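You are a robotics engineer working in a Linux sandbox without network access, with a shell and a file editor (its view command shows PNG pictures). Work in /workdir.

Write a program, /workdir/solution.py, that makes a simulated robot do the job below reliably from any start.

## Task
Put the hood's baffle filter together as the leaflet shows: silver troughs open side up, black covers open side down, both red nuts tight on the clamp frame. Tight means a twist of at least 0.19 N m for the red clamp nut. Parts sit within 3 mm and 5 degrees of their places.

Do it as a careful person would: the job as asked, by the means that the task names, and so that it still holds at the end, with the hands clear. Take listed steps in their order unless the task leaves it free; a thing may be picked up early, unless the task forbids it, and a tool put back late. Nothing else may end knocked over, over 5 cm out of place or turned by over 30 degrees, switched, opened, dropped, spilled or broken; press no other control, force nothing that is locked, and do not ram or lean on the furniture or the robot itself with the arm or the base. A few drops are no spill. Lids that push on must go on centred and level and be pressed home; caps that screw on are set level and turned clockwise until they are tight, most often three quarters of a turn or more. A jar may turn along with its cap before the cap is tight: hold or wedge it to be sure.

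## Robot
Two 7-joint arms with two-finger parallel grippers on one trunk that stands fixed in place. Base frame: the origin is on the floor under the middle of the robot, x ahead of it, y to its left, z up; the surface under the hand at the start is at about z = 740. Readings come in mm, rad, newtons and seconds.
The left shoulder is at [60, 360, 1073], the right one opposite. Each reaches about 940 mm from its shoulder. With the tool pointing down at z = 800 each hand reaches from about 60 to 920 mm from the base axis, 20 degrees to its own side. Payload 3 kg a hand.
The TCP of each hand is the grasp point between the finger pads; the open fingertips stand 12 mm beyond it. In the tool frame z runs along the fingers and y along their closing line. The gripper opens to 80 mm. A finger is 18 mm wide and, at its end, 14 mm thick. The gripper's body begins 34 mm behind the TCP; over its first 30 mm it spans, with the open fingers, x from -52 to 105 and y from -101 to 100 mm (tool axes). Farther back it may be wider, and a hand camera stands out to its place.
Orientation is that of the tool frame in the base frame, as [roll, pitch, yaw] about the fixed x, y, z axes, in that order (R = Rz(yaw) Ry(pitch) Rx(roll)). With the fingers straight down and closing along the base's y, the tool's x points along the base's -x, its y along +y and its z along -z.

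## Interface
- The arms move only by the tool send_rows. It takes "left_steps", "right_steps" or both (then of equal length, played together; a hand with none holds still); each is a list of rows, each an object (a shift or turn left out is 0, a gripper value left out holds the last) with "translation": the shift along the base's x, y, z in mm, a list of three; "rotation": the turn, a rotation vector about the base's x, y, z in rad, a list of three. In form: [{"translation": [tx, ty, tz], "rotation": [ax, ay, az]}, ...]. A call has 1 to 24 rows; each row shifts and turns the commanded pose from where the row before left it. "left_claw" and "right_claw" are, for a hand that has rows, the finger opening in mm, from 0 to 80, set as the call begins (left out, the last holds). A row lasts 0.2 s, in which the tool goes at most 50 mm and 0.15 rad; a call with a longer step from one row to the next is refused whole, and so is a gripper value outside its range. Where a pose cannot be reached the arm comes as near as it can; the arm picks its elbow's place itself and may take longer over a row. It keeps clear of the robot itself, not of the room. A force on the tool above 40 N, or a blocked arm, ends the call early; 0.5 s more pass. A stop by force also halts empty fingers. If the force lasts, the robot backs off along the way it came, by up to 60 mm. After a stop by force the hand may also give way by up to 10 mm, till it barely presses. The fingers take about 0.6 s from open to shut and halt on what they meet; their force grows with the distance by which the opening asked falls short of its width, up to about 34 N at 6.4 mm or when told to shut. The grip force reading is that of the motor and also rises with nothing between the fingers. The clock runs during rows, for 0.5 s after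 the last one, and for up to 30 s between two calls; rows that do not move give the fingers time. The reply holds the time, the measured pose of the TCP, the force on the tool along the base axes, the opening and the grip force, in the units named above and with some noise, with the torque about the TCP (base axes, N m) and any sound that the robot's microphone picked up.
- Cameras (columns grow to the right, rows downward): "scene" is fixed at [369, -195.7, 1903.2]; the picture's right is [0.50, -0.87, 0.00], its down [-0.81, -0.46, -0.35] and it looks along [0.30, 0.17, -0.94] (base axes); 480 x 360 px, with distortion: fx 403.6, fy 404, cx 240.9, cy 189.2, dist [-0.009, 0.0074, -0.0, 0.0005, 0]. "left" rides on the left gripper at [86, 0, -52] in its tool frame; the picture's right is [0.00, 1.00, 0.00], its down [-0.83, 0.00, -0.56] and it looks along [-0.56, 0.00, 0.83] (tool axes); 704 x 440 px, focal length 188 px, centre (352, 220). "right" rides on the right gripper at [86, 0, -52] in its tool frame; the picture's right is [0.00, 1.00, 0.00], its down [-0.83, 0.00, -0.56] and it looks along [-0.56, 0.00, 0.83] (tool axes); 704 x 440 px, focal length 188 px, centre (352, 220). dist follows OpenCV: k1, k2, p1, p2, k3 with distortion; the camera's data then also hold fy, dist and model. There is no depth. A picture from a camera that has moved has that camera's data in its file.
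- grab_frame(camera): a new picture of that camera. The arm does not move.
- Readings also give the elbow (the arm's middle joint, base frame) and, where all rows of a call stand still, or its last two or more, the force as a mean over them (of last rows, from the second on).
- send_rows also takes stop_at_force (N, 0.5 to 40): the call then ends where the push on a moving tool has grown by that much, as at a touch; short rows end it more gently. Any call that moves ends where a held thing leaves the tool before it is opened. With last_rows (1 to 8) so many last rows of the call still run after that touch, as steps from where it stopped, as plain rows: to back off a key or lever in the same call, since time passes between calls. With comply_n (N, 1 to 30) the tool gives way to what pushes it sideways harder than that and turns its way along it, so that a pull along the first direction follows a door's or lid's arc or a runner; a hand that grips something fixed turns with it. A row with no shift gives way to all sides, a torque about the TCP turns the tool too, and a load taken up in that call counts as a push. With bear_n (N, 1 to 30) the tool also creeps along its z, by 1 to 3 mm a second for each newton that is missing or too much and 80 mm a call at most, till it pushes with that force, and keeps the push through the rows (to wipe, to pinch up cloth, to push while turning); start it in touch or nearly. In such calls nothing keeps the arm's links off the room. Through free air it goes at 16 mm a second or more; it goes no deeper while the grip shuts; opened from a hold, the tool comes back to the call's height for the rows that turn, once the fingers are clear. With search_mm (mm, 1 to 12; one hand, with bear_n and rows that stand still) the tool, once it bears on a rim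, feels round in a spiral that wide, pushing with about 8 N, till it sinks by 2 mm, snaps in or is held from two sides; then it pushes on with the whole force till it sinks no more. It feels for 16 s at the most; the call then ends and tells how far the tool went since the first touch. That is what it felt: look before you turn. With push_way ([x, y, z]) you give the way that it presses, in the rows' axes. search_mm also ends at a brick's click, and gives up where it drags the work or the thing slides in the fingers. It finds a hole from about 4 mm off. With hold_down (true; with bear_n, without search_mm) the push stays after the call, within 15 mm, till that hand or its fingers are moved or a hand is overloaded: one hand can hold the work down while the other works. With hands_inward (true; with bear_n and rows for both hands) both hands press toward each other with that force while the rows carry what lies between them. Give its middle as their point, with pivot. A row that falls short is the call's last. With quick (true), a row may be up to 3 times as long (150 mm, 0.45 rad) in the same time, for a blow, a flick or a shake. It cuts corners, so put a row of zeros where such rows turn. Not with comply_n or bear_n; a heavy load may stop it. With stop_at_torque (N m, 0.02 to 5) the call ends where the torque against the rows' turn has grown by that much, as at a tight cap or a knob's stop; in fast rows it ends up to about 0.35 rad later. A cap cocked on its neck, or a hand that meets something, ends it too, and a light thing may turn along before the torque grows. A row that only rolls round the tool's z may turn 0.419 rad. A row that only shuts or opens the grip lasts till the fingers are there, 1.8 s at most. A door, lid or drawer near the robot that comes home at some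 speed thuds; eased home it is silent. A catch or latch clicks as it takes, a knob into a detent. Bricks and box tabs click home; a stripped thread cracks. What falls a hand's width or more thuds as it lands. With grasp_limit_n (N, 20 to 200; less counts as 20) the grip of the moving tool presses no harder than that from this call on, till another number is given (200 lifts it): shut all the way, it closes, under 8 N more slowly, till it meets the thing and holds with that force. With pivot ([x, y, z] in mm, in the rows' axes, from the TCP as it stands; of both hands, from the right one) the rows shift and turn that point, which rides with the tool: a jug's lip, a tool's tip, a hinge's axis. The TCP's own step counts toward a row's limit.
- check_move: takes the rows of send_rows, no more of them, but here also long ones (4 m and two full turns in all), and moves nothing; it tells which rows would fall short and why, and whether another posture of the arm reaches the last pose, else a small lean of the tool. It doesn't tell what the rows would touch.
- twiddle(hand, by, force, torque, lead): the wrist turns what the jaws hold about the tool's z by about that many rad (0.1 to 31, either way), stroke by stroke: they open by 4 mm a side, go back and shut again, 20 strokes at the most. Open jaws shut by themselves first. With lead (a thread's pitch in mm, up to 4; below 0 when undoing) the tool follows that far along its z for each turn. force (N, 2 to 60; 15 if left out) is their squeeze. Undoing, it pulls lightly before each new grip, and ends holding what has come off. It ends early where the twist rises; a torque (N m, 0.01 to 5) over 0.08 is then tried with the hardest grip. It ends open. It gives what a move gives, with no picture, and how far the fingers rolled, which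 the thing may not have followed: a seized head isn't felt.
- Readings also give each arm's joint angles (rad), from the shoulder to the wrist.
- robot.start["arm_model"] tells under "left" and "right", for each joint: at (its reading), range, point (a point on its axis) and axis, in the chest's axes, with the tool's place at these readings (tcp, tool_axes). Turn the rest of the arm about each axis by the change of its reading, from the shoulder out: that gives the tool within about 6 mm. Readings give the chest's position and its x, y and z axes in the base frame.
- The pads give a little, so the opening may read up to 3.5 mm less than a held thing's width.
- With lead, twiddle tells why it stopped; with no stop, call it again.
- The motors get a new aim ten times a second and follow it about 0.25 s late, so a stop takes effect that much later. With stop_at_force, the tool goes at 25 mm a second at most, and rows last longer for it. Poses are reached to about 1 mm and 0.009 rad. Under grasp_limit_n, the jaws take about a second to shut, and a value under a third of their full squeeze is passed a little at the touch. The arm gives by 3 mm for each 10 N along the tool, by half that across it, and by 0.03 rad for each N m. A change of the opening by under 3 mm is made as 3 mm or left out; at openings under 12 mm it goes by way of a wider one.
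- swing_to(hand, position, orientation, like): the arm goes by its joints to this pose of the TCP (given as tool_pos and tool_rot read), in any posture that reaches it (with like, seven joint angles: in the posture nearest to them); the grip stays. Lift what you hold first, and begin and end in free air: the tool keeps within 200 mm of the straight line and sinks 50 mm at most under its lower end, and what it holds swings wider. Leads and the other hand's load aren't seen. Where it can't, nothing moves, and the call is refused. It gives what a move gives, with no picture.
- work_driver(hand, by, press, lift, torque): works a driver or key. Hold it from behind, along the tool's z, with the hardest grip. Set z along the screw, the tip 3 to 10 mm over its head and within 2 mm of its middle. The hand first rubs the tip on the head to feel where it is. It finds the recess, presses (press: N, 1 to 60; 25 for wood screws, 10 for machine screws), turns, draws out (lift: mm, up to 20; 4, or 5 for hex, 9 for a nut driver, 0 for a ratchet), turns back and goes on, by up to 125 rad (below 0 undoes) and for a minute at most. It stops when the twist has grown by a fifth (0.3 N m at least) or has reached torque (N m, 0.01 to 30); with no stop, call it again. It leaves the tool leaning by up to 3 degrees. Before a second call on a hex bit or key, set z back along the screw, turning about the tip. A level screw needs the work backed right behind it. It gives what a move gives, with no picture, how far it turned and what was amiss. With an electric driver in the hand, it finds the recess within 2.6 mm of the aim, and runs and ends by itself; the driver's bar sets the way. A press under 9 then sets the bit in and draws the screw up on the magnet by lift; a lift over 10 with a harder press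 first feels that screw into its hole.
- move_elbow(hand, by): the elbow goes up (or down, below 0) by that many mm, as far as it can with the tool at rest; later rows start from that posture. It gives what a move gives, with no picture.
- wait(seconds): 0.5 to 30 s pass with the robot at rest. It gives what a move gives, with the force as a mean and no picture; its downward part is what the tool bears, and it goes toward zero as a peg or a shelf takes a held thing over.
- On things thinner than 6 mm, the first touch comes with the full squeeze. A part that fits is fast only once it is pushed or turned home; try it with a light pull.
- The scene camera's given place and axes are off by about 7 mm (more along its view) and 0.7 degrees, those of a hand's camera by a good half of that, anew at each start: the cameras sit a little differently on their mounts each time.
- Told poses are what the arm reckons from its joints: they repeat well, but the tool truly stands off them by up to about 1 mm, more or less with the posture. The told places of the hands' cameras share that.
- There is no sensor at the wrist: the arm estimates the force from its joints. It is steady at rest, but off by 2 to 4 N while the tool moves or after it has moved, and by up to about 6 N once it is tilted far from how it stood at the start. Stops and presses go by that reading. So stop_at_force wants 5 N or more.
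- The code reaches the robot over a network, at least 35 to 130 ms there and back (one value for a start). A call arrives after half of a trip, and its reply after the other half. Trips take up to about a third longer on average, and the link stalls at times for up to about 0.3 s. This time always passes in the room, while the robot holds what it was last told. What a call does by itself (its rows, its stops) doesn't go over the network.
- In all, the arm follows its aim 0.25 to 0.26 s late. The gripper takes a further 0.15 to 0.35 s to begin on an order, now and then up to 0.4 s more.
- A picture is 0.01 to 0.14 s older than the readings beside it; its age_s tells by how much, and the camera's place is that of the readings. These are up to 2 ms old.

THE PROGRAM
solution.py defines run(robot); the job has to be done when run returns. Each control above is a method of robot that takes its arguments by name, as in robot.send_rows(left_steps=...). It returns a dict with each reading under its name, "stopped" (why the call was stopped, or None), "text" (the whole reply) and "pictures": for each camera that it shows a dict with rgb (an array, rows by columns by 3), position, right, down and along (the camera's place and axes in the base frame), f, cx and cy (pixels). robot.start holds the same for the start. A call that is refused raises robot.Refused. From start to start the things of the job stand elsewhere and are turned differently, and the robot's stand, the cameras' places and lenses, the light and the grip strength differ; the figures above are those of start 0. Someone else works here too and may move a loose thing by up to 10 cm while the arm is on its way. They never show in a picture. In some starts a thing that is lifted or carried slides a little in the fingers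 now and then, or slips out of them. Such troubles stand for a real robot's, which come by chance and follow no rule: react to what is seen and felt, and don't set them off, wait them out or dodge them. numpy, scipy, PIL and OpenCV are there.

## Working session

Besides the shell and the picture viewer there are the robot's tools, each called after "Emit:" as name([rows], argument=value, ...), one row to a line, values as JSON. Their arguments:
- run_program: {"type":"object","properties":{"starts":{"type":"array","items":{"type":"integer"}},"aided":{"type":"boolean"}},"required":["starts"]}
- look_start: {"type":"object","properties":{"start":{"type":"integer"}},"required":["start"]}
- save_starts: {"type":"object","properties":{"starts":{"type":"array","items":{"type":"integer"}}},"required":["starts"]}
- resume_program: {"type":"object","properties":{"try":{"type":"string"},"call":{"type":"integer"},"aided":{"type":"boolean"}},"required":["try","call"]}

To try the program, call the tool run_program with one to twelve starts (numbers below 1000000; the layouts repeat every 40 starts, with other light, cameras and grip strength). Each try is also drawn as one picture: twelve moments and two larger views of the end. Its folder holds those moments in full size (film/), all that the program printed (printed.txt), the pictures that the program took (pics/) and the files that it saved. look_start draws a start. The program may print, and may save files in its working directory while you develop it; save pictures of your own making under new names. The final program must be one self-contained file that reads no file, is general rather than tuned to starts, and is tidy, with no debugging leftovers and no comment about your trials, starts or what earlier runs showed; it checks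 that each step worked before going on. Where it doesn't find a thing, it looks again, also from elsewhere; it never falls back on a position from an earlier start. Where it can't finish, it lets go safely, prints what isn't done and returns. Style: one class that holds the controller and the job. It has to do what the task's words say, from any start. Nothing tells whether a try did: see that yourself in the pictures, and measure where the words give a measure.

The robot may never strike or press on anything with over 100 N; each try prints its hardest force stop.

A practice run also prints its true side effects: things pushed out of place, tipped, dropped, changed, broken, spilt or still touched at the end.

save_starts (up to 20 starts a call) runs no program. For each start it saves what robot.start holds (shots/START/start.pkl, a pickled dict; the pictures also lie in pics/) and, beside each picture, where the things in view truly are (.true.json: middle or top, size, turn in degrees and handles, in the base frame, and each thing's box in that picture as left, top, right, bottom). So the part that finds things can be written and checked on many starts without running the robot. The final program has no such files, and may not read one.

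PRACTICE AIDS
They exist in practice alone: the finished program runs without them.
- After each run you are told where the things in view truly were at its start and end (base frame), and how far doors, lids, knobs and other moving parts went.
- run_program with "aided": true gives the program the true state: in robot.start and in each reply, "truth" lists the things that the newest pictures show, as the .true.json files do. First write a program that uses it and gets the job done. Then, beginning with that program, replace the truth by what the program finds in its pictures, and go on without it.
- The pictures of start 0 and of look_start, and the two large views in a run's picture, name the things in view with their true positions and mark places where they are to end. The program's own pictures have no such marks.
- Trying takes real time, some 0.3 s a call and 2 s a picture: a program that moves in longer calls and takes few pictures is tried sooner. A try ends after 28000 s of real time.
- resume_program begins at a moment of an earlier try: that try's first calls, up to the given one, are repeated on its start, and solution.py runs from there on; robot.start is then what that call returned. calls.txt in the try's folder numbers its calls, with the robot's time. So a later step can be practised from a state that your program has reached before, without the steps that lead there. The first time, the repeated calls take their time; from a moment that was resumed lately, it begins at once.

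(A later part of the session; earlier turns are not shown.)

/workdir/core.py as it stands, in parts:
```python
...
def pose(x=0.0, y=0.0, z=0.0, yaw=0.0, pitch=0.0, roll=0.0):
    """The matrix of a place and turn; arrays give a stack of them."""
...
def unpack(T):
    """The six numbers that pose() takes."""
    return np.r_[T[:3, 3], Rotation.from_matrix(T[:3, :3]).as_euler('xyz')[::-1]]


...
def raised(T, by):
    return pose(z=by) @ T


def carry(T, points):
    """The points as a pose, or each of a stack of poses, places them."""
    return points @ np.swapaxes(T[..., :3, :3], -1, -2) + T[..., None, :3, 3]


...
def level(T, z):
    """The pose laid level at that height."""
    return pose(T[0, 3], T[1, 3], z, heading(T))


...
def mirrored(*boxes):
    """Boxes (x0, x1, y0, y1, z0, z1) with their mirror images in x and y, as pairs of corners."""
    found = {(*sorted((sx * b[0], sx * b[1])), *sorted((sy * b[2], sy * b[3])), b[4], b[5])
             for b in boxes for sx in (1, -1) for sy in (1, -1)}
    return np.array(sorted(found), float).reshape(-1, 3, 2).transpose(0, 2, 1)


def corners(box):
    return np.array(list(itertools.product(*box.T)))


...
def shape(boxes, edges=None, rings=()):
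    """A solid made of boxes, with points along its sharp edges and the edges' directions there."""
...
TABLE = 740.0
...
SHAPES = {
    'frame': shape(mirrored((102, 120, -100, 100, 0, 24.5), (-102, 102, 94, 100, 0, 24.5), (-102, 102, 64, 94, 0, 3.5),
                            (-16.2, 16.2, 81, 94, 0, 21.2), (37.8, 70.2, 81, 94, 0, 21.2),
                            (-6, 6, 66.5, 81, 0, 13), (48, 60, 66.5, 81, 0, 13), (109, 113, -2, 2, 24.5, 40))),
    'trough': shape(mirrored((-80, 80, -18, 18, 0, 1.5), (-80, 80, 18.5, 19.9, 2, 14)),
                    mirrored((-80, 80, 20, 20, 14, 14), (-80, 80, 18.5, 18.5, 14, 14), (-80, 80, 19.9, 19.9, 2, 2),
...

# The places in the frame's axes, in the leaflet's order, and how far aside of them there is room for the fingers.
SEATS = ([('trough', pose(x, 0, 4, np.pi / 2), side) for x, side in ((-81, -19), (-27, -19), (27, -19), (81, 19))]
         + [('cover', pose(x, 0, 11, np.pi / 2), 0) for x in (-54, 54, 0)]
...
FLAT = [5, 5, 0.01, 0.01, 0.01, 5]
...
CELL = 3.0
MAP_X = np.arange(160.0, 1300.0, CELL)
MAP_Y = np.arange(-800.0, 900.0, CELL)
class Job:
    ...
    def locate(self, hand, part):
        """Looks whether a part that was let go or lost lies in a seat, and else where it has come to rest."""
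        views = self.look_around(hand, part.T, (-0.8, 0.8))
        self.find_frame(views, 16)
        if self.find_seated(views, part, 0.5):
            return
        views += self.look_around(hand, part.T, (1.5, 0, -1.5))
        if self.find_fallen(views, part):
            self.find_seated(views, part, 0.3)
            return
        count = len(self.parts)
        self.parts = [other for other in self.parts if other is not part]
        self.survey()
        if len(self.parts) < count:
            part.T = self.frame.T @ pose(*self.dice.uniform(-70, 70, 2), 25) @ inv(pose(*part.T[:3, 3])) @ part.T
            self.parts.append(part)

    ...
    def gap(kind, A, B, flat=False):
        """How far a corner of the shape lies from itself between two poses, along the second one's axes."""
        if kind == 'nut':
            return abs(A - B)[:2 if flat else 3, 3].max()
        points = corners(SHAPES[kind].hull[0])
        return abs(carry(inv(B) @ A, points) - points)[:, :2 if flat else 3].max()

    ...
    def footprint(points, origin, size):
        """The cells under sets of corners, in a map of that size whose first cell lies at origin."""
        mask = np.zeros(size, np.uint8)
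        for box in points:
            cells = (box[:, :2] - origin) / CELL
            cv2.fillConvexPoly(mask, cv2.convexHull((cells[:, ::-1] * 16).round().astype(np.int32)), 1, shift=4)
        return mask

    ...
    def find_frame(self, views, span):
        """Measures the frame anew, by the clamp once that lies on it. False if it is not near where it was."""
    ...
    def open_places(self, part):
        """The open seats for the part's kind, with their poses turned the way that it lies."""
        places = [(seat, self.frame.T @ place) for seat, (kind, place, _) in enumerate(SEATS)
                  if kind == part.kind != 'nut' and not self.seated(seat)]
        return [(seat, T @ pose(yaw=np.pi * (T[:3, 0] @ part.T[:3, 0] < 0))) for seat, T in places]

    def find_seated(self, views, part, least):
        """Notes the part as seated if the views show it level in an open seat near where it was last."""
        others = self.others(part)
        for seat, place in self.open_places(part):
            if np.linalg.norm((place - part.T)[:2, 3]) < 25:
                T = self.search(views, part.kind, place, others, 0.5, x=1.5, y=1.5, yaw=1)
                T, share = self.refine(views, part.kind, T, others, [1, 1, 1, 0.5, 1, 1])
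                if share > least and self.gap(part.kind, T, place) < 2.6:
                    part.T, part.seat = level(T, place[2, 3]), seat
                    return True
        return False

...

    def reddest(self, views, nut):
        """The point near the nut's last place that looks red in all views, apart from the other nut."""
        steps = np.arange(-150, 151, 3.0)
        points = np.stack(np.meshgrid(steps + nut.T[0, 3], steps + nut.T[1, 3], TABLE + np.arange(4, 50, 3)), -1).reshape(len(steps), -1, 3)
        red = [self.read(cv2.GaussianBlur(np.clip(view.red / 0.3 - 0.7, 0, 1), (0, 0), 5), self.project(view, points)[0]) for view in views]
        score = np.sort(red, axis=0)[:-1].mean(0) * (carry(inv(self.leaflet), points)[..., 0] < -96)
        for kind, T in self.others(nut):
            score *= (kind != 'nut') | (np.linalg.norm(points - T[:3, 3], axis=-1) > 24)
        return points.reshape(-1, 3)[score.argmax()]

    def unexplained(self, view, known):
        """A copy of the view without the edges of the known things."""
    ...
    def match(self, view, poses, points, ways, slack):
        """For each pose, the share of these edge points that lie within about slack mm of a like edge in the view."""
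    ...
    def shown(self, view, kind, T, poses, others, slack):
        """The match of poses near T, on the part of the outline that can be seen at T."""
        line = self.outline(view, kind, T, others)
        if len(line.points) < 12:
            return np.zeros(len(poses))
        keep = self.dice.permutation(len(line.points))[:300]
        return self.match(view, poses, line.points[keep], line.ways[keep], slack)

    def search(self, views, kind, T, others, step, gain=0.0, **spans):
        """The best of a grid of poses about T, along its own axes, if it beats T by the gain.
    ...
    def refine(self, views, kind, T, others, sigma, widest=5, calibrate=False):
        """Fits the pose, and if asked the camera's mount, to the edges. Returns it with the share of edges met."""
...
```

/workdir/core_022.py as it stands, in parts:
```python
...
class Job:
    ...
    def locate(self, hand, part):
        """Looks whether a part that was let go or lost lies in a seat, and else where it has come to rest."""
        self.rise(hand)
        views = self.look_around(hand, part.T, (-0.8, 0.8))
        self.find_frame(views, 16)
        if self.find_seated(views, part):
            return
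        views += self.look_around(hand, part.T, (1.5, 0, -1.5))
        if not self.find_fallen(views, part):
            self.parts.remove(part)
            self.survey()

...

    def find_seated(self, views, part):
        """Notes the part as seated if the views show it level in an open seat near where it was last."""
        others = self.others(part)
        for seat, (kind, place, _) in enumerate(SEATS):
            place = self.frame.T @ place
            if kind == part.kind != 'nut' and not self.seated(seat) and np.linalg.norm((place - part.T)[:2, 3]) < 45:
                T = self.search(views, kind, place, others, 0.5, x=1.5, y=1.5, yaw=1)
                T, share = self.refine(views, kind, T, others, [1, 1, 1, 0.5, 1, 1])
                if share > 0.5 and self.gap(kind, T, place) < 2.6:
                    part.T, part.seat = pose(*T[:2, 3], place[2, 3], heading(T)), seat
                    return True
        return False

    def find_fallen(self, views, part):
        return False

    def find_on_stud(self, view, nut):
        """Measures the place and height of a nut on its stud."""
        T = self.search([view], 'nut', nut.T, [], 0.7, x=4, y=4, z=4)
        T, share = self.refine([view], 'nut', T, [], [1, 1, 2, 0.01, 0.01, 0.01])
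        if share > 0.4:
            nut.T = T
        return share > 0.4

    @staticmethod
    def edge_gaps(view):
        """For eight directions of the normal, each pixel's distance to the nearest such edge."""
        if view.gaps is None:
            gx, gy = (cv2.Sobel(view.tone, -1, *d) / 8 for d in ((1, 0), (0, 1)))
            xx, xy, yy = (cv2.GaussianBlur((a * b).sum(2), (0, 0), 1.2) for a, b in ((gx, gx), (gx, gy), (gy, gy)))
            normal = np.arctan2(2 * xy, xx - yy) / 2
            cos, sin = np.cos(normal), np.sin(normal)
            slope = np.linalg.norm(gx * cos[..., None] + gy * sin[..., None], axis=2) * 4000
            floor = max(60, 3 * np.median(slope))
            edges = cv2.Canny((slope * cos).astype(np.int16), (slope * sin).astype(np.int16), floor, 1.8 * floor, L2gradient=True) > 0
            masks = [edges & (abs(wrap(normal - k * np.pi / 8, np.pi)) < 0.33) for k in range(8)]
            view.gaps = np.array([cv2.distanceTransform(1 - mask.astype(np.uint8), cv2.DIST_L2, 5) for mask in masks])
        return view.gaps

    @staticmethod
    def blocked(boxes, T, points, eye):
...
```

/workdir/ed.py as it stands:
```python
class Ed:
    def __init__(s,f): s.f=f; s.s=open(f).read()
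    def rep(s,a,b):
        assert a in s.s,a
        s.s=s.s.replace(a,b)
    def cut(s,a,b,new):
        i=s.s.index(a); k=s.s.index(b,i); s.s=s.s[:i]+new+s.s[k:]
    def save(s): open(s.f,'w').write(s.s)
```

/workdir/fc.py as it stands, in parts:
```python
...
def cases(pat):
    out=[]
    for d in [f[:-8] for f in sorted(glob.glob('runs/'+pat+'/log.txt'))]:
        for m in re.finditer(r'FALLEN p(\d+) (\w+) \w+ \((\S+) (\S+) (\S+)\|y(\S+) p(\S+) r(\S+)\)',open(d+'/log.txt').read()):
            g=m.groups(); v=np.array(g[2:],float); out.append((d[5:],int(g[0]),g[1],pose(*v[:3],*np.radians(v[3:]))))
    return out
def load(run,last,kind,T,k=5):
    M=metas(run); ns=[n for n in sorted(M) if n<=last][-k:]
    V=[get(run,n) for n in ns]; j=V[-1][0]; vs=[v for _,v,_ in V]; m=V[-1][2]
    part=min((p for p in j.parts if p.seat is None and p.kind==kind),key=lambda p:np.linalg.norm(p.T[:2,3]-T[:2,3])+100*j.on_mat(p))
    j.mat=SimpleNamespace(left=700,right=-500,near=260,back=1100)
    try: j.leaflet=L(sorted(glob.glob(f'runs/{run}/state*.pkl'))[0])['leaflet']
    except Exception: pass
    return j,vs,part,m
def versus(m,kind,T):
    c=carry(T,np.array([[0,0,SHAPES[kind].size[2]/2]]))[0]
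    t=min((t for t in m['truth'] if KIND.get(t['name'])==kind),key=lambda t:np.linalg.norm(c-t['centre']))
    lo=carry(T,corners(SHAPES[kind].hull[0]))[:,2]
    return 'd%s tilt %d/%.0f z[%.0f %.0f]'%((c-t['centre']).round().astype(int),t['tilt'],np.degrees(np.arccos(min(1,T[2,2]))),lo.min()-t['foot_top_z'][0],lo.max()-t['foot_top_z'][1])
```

View /workdir/v/a.png

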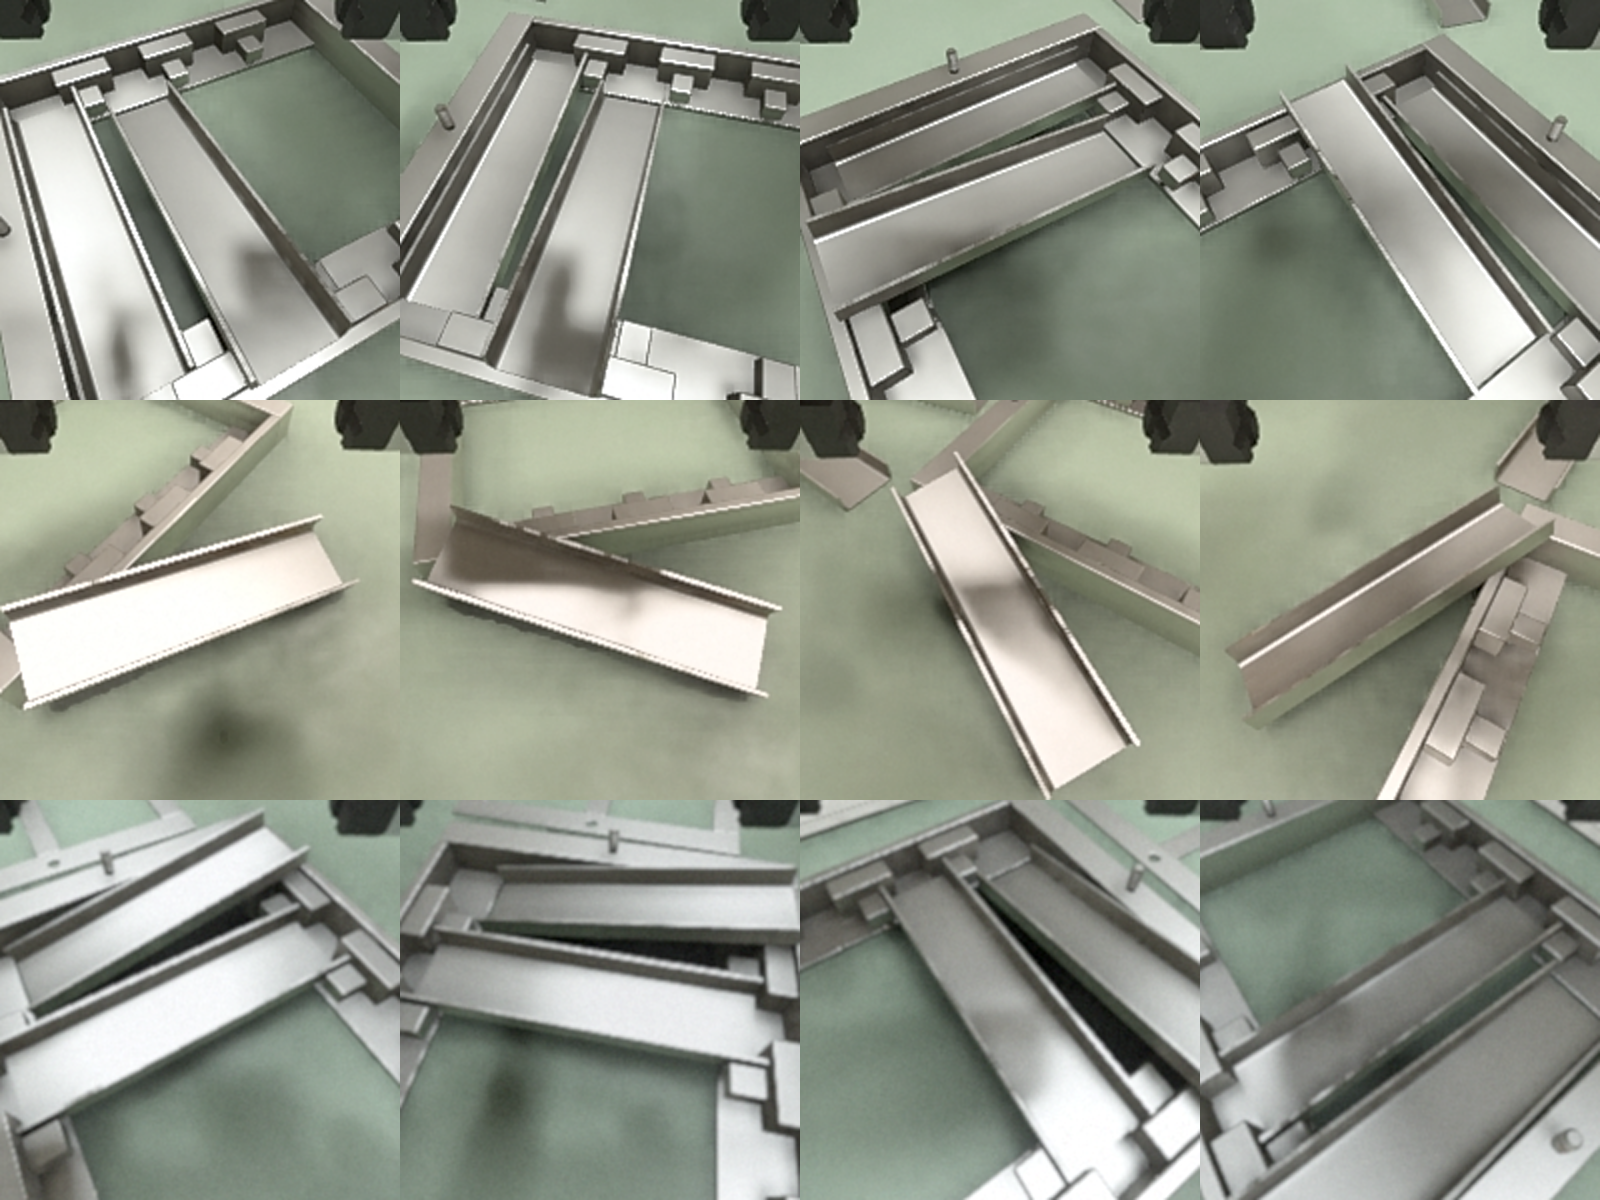

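```bash
cd /workdir && python - <<'E'
from ed import Ed
e=Ed('core.py')
e.cut("    def find_seated(self, views, part, least):","    def reddest(",'''    def find_seated(self, views, part):
        """Whether the views clearly show the part level in the open seat nearest to where it was last."""
        others = self.others(part)
        for seat, place in self.open_places(part):
            if np.linalg.norm((place - part.T)[:2, 3]) < 25:
                T = self.search(views, part.kind, place, others, 0.5, x=1.5, y=1.5, z=1, yaw=1)
                T, share = self.refine(views, part.kind, T, others, [1, 1, 0.5, 0.3, 0.3, 1], 2)
                return share > 0.55 and self.note_seated(part, T)
        return False

    def note_seated(self, part, T):
        """Notes the part as seated if this pose of it lies in an open seat."""
        for seat, place in self.open_places(part):
            if self.gap(part.kind, T, place) < 3:
                part.T, part.seat = level(T, place[2, 3]), seat
                return True
        return False

    def find_fallen(self, views, part):
        """Looks for the part in any pose near its last one, among the edges that nothing else accounts for."""
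        kind, others = 'inside' if part.kind == 'trough' else part.kind, self.others(part)
        form, views, floor = SHAPES[kind], [self.unexplained(view, others) for view in views], self.heights(others)

        def doubt(poses, slack):
            points = carry(poses.astype(np.float32), form.points[::3].astype(np.float32))
            i, j = np.moveaxis(np.clip((points[..., :2] - [MAP_X[0], MAP_Y[0]]) / CELL + 0.5, 0, np.array(floor.shape) - 1).astype(int), -1, 0)
            sunk = (floor[i, j] - points[..., 2]).max(-1)
            return 0.03 * np.clip(sunk / slack - 1, 0, 8) + 0.1 * abs(poses[..., 2, 1])

        poses = self.landings(views, part, 100000)
        for slack, survivors in ((5, 400), (4, 400), (3, 200), (2.2, 100), (1.6, 60), (1.2, 30), (1, 12)):
            keep = self.dice.permutation(len(form.points))[:80]
            flat = poses.reshape(-1, 4, 4)
            scores = np.mean([self.match(view, flat, form.points[keep], form.ways[keep], slack) for view in views], axis=0)
            scores = (scores - np.concatenate([doubt(some, slack) for some in np.array_split(flat, 20)])).reshape(poses.shape[:2])
            poses = poses[np.arange(len(poses)), scores.argmax(1)][np.argsort(-scores.max(1))[:survivors]]
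            x, y, z, yaw, pitch, roll = self.dice.normal(size=(6, survivors, 12000 // survivors)) * slack * 0.6
            steps = pose(2 * x, y, z, yaw / form.size[0], pitch / form.size[0], roll / form.size[1])
            steps[:, 0] = np.eye(4)
            poses = poses[:, None] @ steps
        fits = [self.refine(views, part.kind, T, others, [3, 2, 1, 0.5, 2, 2], 3)[0] for T in poses[:, 0]]
        rests = [level(fits[0], TABLE), *(place for _, place in self.open_places(part))]
        fits += [self.refine(views, part.kind, self.search(views, kind, T, others, 0.7, x=1.5, y=1.5, yaw=1), others, FLAT, 2)[0] for T in rests]
        scores = np.array([np.mean([self.shown(view, kind, T, T[None], others, 0.8) for view in views]) - doubt(T, 1.2) for T in fits])
        scores[-len(rests):] += 0.03
        self.scores = scores
        if scores.max() > 0.3:
            part.T = fits[scores.argmax()]
            self.note_seated(part, part.T)
        return scores.max() > 0.3

    def heights(self, things):
        """A map of how high the solid parts of these things stand."""
        floor = np.full((len(MAP_X), len(MAP_Y)), TABLE, np.float32)
        for kind, T in things:
            for box in SHAPES[kind].boxes:
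                points = carry(T, corners(box))
                floor = np.maximum(floor, points[1::2, 2].min() * self.footprint([points], [MAP_X[0], MAP_Y[0]], floor.shape))
        return cv2.erode(floor, np.ones((3, 3)))

    def landings(self, views, part, n):
        """Random poses in which the part may have come to rest; most are nearly level."""
        form, dice = SHAPES[part.kind], self.dice
        x, y, _, yaw = unpack(part.T)[:4]
        spread = dice.choice([0.3, 1], n)
        pitch, roll = dice.choice([0, 0.2, 0.2], n) * dice.normal(size=n), dice.choice([0, 0.3], n) * dice.normal(size=n)
        if part.kind == 'nut':
            x, y, z = dice.normal(self.reddest(views, part), 2, (n, 3)).T
            return (pose(x, y, z, dice.uniform(0, 2 * np.pi, n), 0, 2 * roll) @ pose(z=-10))[:, None]
        T = pose(dice.normal(x, 40 * spread), dice.normal(y, 40 * spread), 0, dice.normal(yaw, 0.4 * spread), pitch, roll)
        lowest = carry(T, corners(form.hull[0]))[..., 2].min(1)
        return raised(T, TABLE - lowest + dice.choice([0, 32], n) * dice.random(n))[:, None]

''')
e.rep("""        if self.find_seated(views, part, 0.5):
            return
""","""        if self.find_seated(views, part):
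            return
""")
e.rep("""            self.find_seated(views, part, 0.3)
""","")
e.rep("""
# The places in the frame's axes""","""SHAPES['inside'] = shape(SHAPES['trough'].boxes,
                         mirrored((-80, 80, 19.5, 19.5, 14.1, 14.1), (-80, 80, 17.7, 17.7, 2, 2), (-80, 80, 19.9, 19.9, 2, 2),
                                  (80, 80, -17, 17, 1.5, 1.5), (80, 80, 20, 20, 3, 14)))

# The places in the frame's axes""")
e.save()
E
cat > t3.py <<'E'
from fc import *
C=cases(sys.argv[1]); k=int(sys.argv[2])
for run,n,kind,T in C[k::2]:
    j,vs,part,m=load(run,n,kind,T); t0=time.time(); j.find_frame(vs[:2],16); ok=j.find_fallen(vs,part); s=j.scores
    print(run[4:],n,kind[:2],ok,part.seat,'r%.0f'%np.degrees(unpack(part.T)[5]),versus(m,kind,part.T),'| %.2f mat %.2f seat %.2f'%(s[:12].max(),s[12],s[13:].max() if len(s)>13 else 0),'%.0fs'%(time.time()-t0),flush=True)
E
cat > t3.sh <<'E'
export OMP_NUM_THREADS=1 OPENBLAS_NUM_THREADS=1
(python t3.py "$1" 0 > ta.txt 2>&1 & python t3.py "$1" 1 > tb.txt 2>&1; wait); sort -V ta.txt tb.txt
E
bash t3.sh '023*'
```

```text
start1 64 tr True None r4 d[-1  0  0] tilt 16/16 z[-1 0] | 0.62 mat 0.16 seat 0.11 6s
start1 125 tr True None r-1 d[-1  4 -1] tilt 9/9 z[-0 0] | 0.49 mat 0.28 seat 0.36 7s
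start5 156 tr True None r1 d[0 0 0] tilt 16/16 z[0 1] | 0.54 mat 0.16 seat 0.07 5s
start5 321 co True None r-13 d[-1  1 -1] tilt 0/13 z[-5 4] | 0.52 mat 0.31 seat 0.45 5s
start5 362 co True None r0 d[ 0  0 -1] tilt 0/0 z[-2 -1] | 0.73 mat 0.73 seat 0.07 4s
start5 422 cl True None r-9 d[ 0  1 -1] tilt 9/9 z[-1 -1] | 0.60 mat 0.04 seat 0.10 11s
start7 90 tr True None r-0 d[-1  1 -1] tilt 10/10 z[-0 -1] | 0.64 mat 0.17 seat 0.19 6s
start7 116 tr True None r1 d[-2  1  0] tilt 10/10 z[-0 0] | 0.62 mat 0.13 seat 0.24 6s
start7 203 tr True None r-0 d[0 0 0] tilt 0/0 z[0 0] | 0.73 mat 0.74 seat 0.13 5s
start7 226 tr True None r-0 d[-1  0  0] tilt 0/0 z[-0 0] | 0.69 mat 0.73 seat 0.03 5s
start7 255 tr True None r-2 d[-1  2  0] tilt 0/2 z[-0 1] | 0.64 mat 0.63 seat 0.13 5s
start7 367 co True None r-3 d[-1  1  0] tilt 0/3 z[-1 0] | 0.59 mat -0.07 seat 0.10 6s
start9 68 tr True None r1 d[ 0  1 -1] tilt 9/9 z[-0 0] | 0.47 mat 0.06 seat 0.27 7s
start9 96 tr True None r5 d[1 1 0] tilt 12/11 z[-1 -0] | 0.57 mat 0.16 seat 0.06 6s
start9 131 tr True 1 r0 d[1 1 0] tilt 0/0 z[0 0] | 0.53 mat 0.52 seat 0.51 6s
start9 168 tr True None r-0 d[ 1  0 -4] tilt 0/0 z[-4 -4] | 0.52 mat 0.55 seat 0.54 5s
start9 216 tr True None r0 d[ 2  1 -4] tilt 0/0 z[-4 -4] | 0.43 mat 0.43 seat 0.25 5s
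start9 243 co True None r-0 d[1 0 0] tilt 0/0 z[-0 -0] | 0.69 mat 0.71 seat 0.08 6s
start9 290 co True None r17 d[ 0  1 -1] tilt 18/20 z[-1 0] | 0.59 mat 0.03 seat 0.20 6s
start9 385 co True None r-5 d[1 1 0] tilt 9/10 z[-1 1] | 0.50 mat 0.09 seat 0.13 7s
start17 67 tr True None r-14 d[ 0 -1  0] tilt 16/16 z[-1 0] | 0.58 mat 0.23 seat 0.05 6s
start20 147 tr True None r0 d[-1  1  0] tilt 0/0 z[-0 -0] | 0.63 mat 0.66 seat 0.10 6s
start20 173 tr True None r-0 d[-1  1  1] tilt 0/0 z[0 1] | 0.63 mat 0.10 seat -0.05 6s
start20 254 co True None r-3 d[-1  1  0] tilt 0/3 z[-2 0] | 0.64 mat -0.05 seat 0.09 6s
start20 292 co True None r-4 d[-2  1 -1] tilt 6/7 z[-2 1] | 0.66 mat 0.03 seat 0.35 6s
start20 333 co True None r5 d[-1  0  0] tilt 0/5 z[-2 2] | 0.82 mat 0.81 seat 0.04 5s
```

```bash
cd /workdir && ls && wc -l core.py dev_tail.py && sed -n 1,330p core.py
```

```text
a.py
b.py
base.py
base2.py
build.sh
cal.pkl
core.py
core_022.py
dbg.py
dev_tail.py
ed.py
fc.py
lg.py
m1.py
m2.py
meas.py
off.py
ortho.py
ov.py
pics
plantest.py
pt.sh
pt_a.txt
pt_b.txt
rooms.pkl
rooms.py
runs
seg.py
shots
solution.py
start0
summ.py
t1.py
t2.py
t3.py
t3.sh
t4.py
ta.txt
tb.txt
topv.py
tr.py
v
vis.py
vt.py
 1369 core.py
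   99 dev_tail.py
 1468 total
"""Puts the hood's baffle filter together: four troughs, three covers, the clamp frame and two nuts.

Lengths are in mm and poses are 4x4 matrices in the base frame. A part's own axes have their origin
in the middle of its underside, and x along its length.
"""
import itertools
from collections import Counter
from types import SimpleNamespace

import cv2
import numpy as np
from scipy.optimize import least_squares
from scipy.spatial.transform import Rotation


def pose(x=0.0, y=0.0, z=0.0, yaw=0.0, pitch=0.0, roll=0.0):
    """The matrix of a place and turn; arrays give a stack of them."""
    x, y, z, yaw, pitch, roll = np.broadcast_arrays(x, y, z, yaw, pitch, roll)
    T = np.zeros(x.shape + (4, 4))
    angles = np.stack([roll, pitch, yaw], -1).reshape(-1, 3)
    T[..., :3, :3] = Rotation.from_euler('xyz', angles).as_matrix().reshape(x.shape + (3, 3))
    T[..., 3] = np.stack([x, y, z, np.ones(x.shape)], -1)
    return T


def unpack(T):
    """The six numbers that pose() takes."""
    return np.r_[T[:3, 3], Rotation.from_matrix(T[:3, :3]).as_euler('xyz')[::-1]]


def nudge(d):
    """A small step [x, y, z, about x, about y, about z] as a pose; turns count in mm at 100 mm."""
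    return pose(d[0], d[1], d[2], d[5] / 100, d[4] / 100, d[3] / 100)


def inv(T):
    return np.linalg.inv(T)


def raised(T, by):
    return pose(z=by) @ T


def carry(T, points):
    """The points as a pose, or each of a stack of poses, places them."""
    return points @ np.swapaxes(T[..., :3, :3], -1, -2) + T[..., None, :3, 3]


def heading(T):
    return np.arctan2(T[1, 0], T[0, 0])


def level(T, z):
    """The pose laid level at that height."""
    return pose(T[0, 3], T[1, 3], z, heading(T))


def wrap(angle, period=2 * np.pi):
    return (angle + period / 2) % period - period / 2


def longest_run(flags):
    """First and last index of the longest run of true flags."""
    steps = np.diff(np.r_[0, flags, 0].astype(int))
    first, after = np.flatnonzero(steps > 0), np.flatnonzero(steps < 0)
    k = (after - first).argmax()
    return [first[k], after[k] - 1]


def mirrored(*boxes):
    """Boxes (x0, x1, y0, y1, z0, z1) with their mirror images in x and y, as pairs of corners."""
    found = {(*sorted((sx * b[0], sx * b[1])), *sorted((sy * b[2], sy * b[3])), b[4], b[5])
             for b in boxes for sx in (1, -1) for sy in (1, -1)}
    return np.array(sorted(found), float).reshape(-1, 3, 2).transpose(0, 2, 1)


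def corners(box):
    return np.array(list(itertools.product(*box.T)))


def box_edges(boxes):
    return [(a, b) for box in boxes for a, b in itertools.combinations(corners(box), 2) if (a != b).sum() == 1]


def wire(boxes, spacing):
    """Points along the edges of the boxes."""
    return np.vstack([np.linspace(a, b, 2 + int(np.linalg.norm(b - a) / spacing)) for a, b in box_edges(boxes)])


def box_distance(boxes, points):
    """Each point's distance to the nearest box; below zero inside one."""
    out = np.maximum(boxes[:, 0] - points[:, None], points[:, None] - boxes[:, 1])
    return (np.linalg.norm(np.maximum(out, 0), axis=2) + np.minimum(out.max(2), 0)).min(1)


def shape(boxes, edges=None, rings=()):
    """A solid made of boxes, with points along its sharp edges and the edges' directions there."""
    points, ways = [], []
    for a, b in box_edges(boxes) if edges is None else edges:
        length = np.linalg.norm(b - a)
        n, way = int(length / (1.5 if length < 41 else 3)), (b - a) / length
        line = a + np.outer(np.arange(n) + 0.5, b - a) / max(n, 1)
        if edges is None:
            beside = 0.1 * np.array([s for s in itertools.product((-1, 1), repeat=3) if s @ way > 0]) * (1 - way)
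            line = line[(sum(1 * (box_distance(boxes, line + s) < 0) for s in beside) % 2 == 1) & (n > 2)]
        points += list(line)
        ways += [way] * len(line)
    for x, z, radius in rings:
        for a in np.linspace(0, 2 * np.pi, int(radius * 6), endpoint=False):
            points.append([x + radius * np.cos(a), radius * np.sin(a), z])
            ways.append([-np.sin(a), np.cos(a), 0])
    points, first = np.unique(np.round(points, 2), axis=0, return_index=True)
    size = boxes[:, 1].max(0)
    return SimpleNamespace(boxes=boxes, points=points, ways=np.array(ways)[first], size=size,
                           hull=mirrored((-size[0], size[0], -size[1], size[1], 0, size[2])))


def finger_boxes(opening):
    o = opening / 2
    return mirrored((-9, 9, o, o + 14, -8, 12), (-10, 10, o + 2, o + 20, -18, -8), (-11, 11, o + 8, o + 26, -36, -18))


TABLE = 740.0
STUD = 111.0
SHAPES = {
    'frame': shape(mirrored((102, 120, -100, 100, 0, 24.5), (-102, 102, 94, 100, 0, 24.5), (-102, 102, 64, 94, 0, 3.5),
                            (-16.2, 16.2, 81, 94, 0, 21.2), (37.8, 70.2, 81, 94, 0, 21.2),
                            (-6, 6, 66.5, 81, 0, 13), (48, 60, 66.5, 81, 0, 13), (109, 113, -2, 2, 24.5, 40))),
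    'trough': shape(mirrored((-80, 80, -18, 18, 0, 1.5), (-80, 80, 18.5, 19.9, 2, 14)),
                    mirrored((-80, 80, 20, 20, 14, 14), (-80, 80, 18.5, 18.5, 14, 14), (-80, 80, 19.9, 19.9, 2, 2),
                             (80, 80, -17, 17, 1.5, 1.5), (80, 80, -17, 17, 0, 0), (80, 80, 20, 20, 3, 14))),
    'cover': shape(mirrored((-93, 93, -18, 18, 12.5, 14), (-93, 93, 18.5, 19.7, 0, 12)),
                   mirrored((-93, 93, 19.7, 19.7, 12.2, 12.2), (-93, 93, 19.8, 19.8, 0, 0),
                            (93, 93, -17, 17, 14, 14), (93, 93, 19.8, 19.8, 0, 11))),
    'clamp': shape(mirrored((100, 120, -100, 100, 0.6, 3), (-100, 100, 82, 100, 0.6, 3), (-100, 100, -8, 8, 0.6, 3),
                            (-39, 39, -6, 6, 20, 31.5)), rings=[(-STUD, 3, 4), (STUD, 3, 4)]),
    'nut': shape(mirrored((-11.2, 11.2, -4, 4, 5, 15), (-4, 4, -11.2, 11.2, 5, 15), (-8.4, 8.4, -8.4, 8.4, 5, 15)),
                 [], rings=[(0, 15, 12), (0, 15, 2.75), (0, 5, 12)]),
}
SHAPES['inside'] = shape(SHAPES['trough'].boxes,
                         mirrored((-80, 80, 19.5, 19.5, 14.1, 14.1), (-80, 80, 17.7, 17.7, 2, 2), (-80, 80, 19.9, 19.9, 2, 2),
                                  (80, 80, -17, 17, 1.5, 1.5), (80, 80, 20, 20, 3, 14)))

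# The places in the frame's axes, in the leaflet's order, and how far aside of them there is room for the fingers.
SEATS = ([('trough', pose(x, 0, 4, np.pi / 2), side) for x, side in ((-81, -19), (-27, -19), (27, -19), (81, 19))]
         + [('cover', pose(x, 0, 11, np.pi / 2), 0) for x in (-54, 54, 0)]
         + [('clamp', pose(0, 0, 25), 0)] + [('nut', pose(x, 0, 28), 0) for x in (-STUD, STUD)])

# How each kind is held: the tool's turns, its shifts back and aside, how far the fingertips reach
# below the top, and the openings to come with, to expect and to let go with. Hover and checks are
# heights of the part's underside over the table on its way in; drop is the most it may fall in its guides.
HALVES = (0, np.pi)
HOLDS = {
    'trough': SimpleNamespace(turns=HALVES, backs=(10, 25, 40), sides=(-19.25, 19.25), top=14, depths=(9.5, 6.5),
                              wide=18, width=2.4, release=12, hover=28, checks=(18,), drop=9,
                              spots=list(itertools.product((0, -35, 35, -68, 68), (0, -7, 7), [1.5]))),
    'cover': SimpleNamespace(turns=HALVES, backs=(14, 28, 42), sides=(0,), top=14, depths=(10, 6.5),
                             wide=54, width=39.5, release=47, hover=28, checks=(), drop=9,
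                             spots=list(itertools.product((0, -40, 40, -78, 78), (0, -12, 12), [14]))),
    'clamp': SimpleNamespace(turns=HALVES, backs=(12, 22), sides=(0,), top=32, depths=(14,),
                             wide=34, width=12, release=30, hover=44, checks=(36,), drop=2,
                             spots=list(itertools.product((0, -110, 110), (-91, 91), [3]))),
    'nut': SimpleNamespace(turns=np.arange(8) * np.pi / 4, backs=(0,), sides=(0,), top=15, depths=(12.5,),
                           wide=42, width=25, release=38, hover=45, checks=(), drop=9, spots=[(0, 0, 15)]),
    'frame': SimpleNamespace(turns=(-np.pi / 2, np.pi / 2), backs=(35, 70, -35), sides=(-STUD, STUD), top=24.5, depths=(6, 3.9),
                             wide=32, width=19, release=32),
}

DOWN = np.diag([-1.0, 1.0, -1.0, 1.0])
SIDE = {'left': 1, 'right': -1}
SHOULDER = {hand: np.array([60.0, 360.0 * side, 1073.0]) for hand, side in SIDE.items()}
PARK = {'left': pose(540, 370, 1230) @ DOWN, 'right': pose(540, -450, 1230) @ DOWN}
GRIPPER = wire(mirrored((-52, 52, -101, 101, -110, -34), (-60, 60, -60, 60, -290, -110)), 25)
GRIPPER = np.vstack([GRIPPER, wire([np.array([[0, -30, -100], [108, 30, -34]])], 20)])
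PALM = np.array([[-52, -101, -64], [17, 101, -34.5]])
LOOK_HEIGHT = 860.0
STRETCHED = 711.0

# How far a fit may move a pose, as for nudge().
FLAT = [5, 5, 0.01, 0.01, 0.01, 5]
FREE = [3, 3, 3, 10, 3, 3]

# The map of the table from above.
CELL = 3.0
MAP_X = np.arange(160.0, 1300.0, CELL)
MAP_Y = np.arange(-800.0, 900.0, CELL)


class Job:
    def __init__(self, robot):
        self.robot = robot
        self.state = dict(robot.start)
        self.aim = {hand: self.tool(hand) for hand in SIDE}
        self.mount = {hand: np.eye(4) for hand in SIDE}
        self.mat_green = {}
        self.mat = self.leaflet = self.frame = self.held = self.active = None
        self.parts = []
        self.tried = Counter()
        self.dice = np.random.default_rng(0)

    # ------------------------------------------------------------------ the job

    def run(self):
        try:
            self.calibrate()
            for _ in range(60):
                seat = self.next_seat()
                if seat is None:
                    break
                self.fill(seat)
        except (RuntimeError, self.robot.Refused) as trouble:
            print('Stopped:', trouble)
        try:
            self.let_go()
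            self.use(None)
        except (RuntimeError, self.robot.Refused) as trouble:
            print('Could not clear the hands:', trouble)
        missing = [kind for seat, (kind, *_) in enumerate(SEATS) if not self.seated(seat)]
        print('Not done: ' + ', '.join(missing) if missing else 'The baffle filter is together and both nuts are tight.')

    def seated(self, seat):
        return next((part for part in self.parts if part.seat == seat), None)

    def next_seat(self):
        return next((seat for seat in range(len(SEATS)) if not self.seated(seat)), None)

    @staticmethod
    def on_mat(part):
        return abs(part.T[2, 3] - TABLE) < 0.1

    def loose(self, kind):
        return [part for part in self.parts if part.kind == kind and part.seat is None]

    def fill(self, seat):
        """Takes one step towards filling the seat: makes room, brings a part nearer, or sets one in."""
        kind = SEATS[seat][0]
        if not self.loose(kind):
            self.survey()
            if not self.loose(kind):
                raise RuntimeError('cannot find the next ' + kind)
        plan = self.frame_plan(seat)
        if plan:
            return self.shift_frame(plan)
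        for part in self.loose(kind):
            if self.stud_under(part):
                return self.drive(part)
        parts = [part for part in self.loose(kind) if not self.on_mat(part)][:1] or self.loose(kind)
        plan = self.direct_plan(seat, parts)
        if plan:
            if self.pick(plan):
                self.set_in(plan, seat)
            return
        plan = self.relay_plan(seat, parts)
        if plan:
            if self.pick(plan):
                self.set_down(plan.goal)
            return
        self.drag(self.drag_plan(parts))

    def calibrate(self):
        """Finds the things, and how each hand's camera sits on its mount."""
        self.survey()
        for hand in SIDE:
            for attempt in range(3):
                self.use(hand)
                views = self.look_around(hand, self.frame.T, np.array([-1.3, 0, 1.3]) + 0.15 * attempt)
                frame, share = self.fit_mount(views, self.frame.T)
                if share > 0.5:
                    self.move_frame(frame)
                    break
                self.mount[hand] = np.eye(4)
                self.survey()
            else:
                raise RuntimeError('cannot make out the frame with the %s camera' % hand)
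        self.survey()

    def survey(self):
        """Looks over the whole mat from three poses of each hand and notes what lies where."""
        self.use(None)
        views = []
        for x, y, yaw in ((680, 240, 1.2), (690, 330, -1.2), (450, 300, 0.0)):
            self.glide({hand: pose(x, side * y, 1040, side * yaw) @ DOWN for hand, side in SIDE.items()}, claw=20)
            for hand in SIDE:
                self.unwind(hand)
                views.append(self.look(hand))
        self.glide(PARK)
        self.read_map(self.top_map(views))

    def look_around(self, hand, T, turns):
        """Views of a place with the hand turned by these angles from straight out."""
        views = []
        for turn in turns:
            self.travel(hand, self.vantage(hand, T, turn), claw=80)
            views.append(self.look(hand))
        return views

    def pick(self, plan):
        """Grips the part and lifts it. False if it is not where it was or is not held."""
        hand, part = plan.hand, plan.part
        if not self.take_hold(plan):
            return False
        self.held = SimpleNamespace(hand=hand, part=part, T=inv(self.tool(hand) @ plan.skew) @ part.T, origin=part.T, lost=False)
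        self.lift()
        if self.holding() and self.find_held(self.look(hand), first=True):
            return True
        self.recover()
        return False

    def lift(self):
        """Raises the held part straight up to where it clears all others."""
        hand, part = self.held.hand, self.held.part
        lowest = carry(part.T, corners(SHAPES[part.kind].hull[0]))[:, 2].min()
        self.glide({hand: raised(self.aim[hand], max(0, self.tallest() + 12 - lowest))}, step=15)

    def take_hold(self, plan):
        """Shuts the fingers on the part where the plan says."""
        hand, hold = plan.hand, HOLDS[plan.part.kind]
        if not self.approach(plan, hold.wide):
            return False
        if not self.lower(hand, plan.part.T @ plan.grip):
            self.grip(hand, 0)
            if abs(self.opening(hand) - hold.width) < 1.4 + 0.03 * hold.width:
                return True
            self.grip(hand, hold.wide)
        self.rise(hand)
        return False

    def approach(self, plan, opening):
        """Comes to just over the part, looking at it from high and from low. False if plans must change."""
        hand, part = plan.hand, plan.part
```

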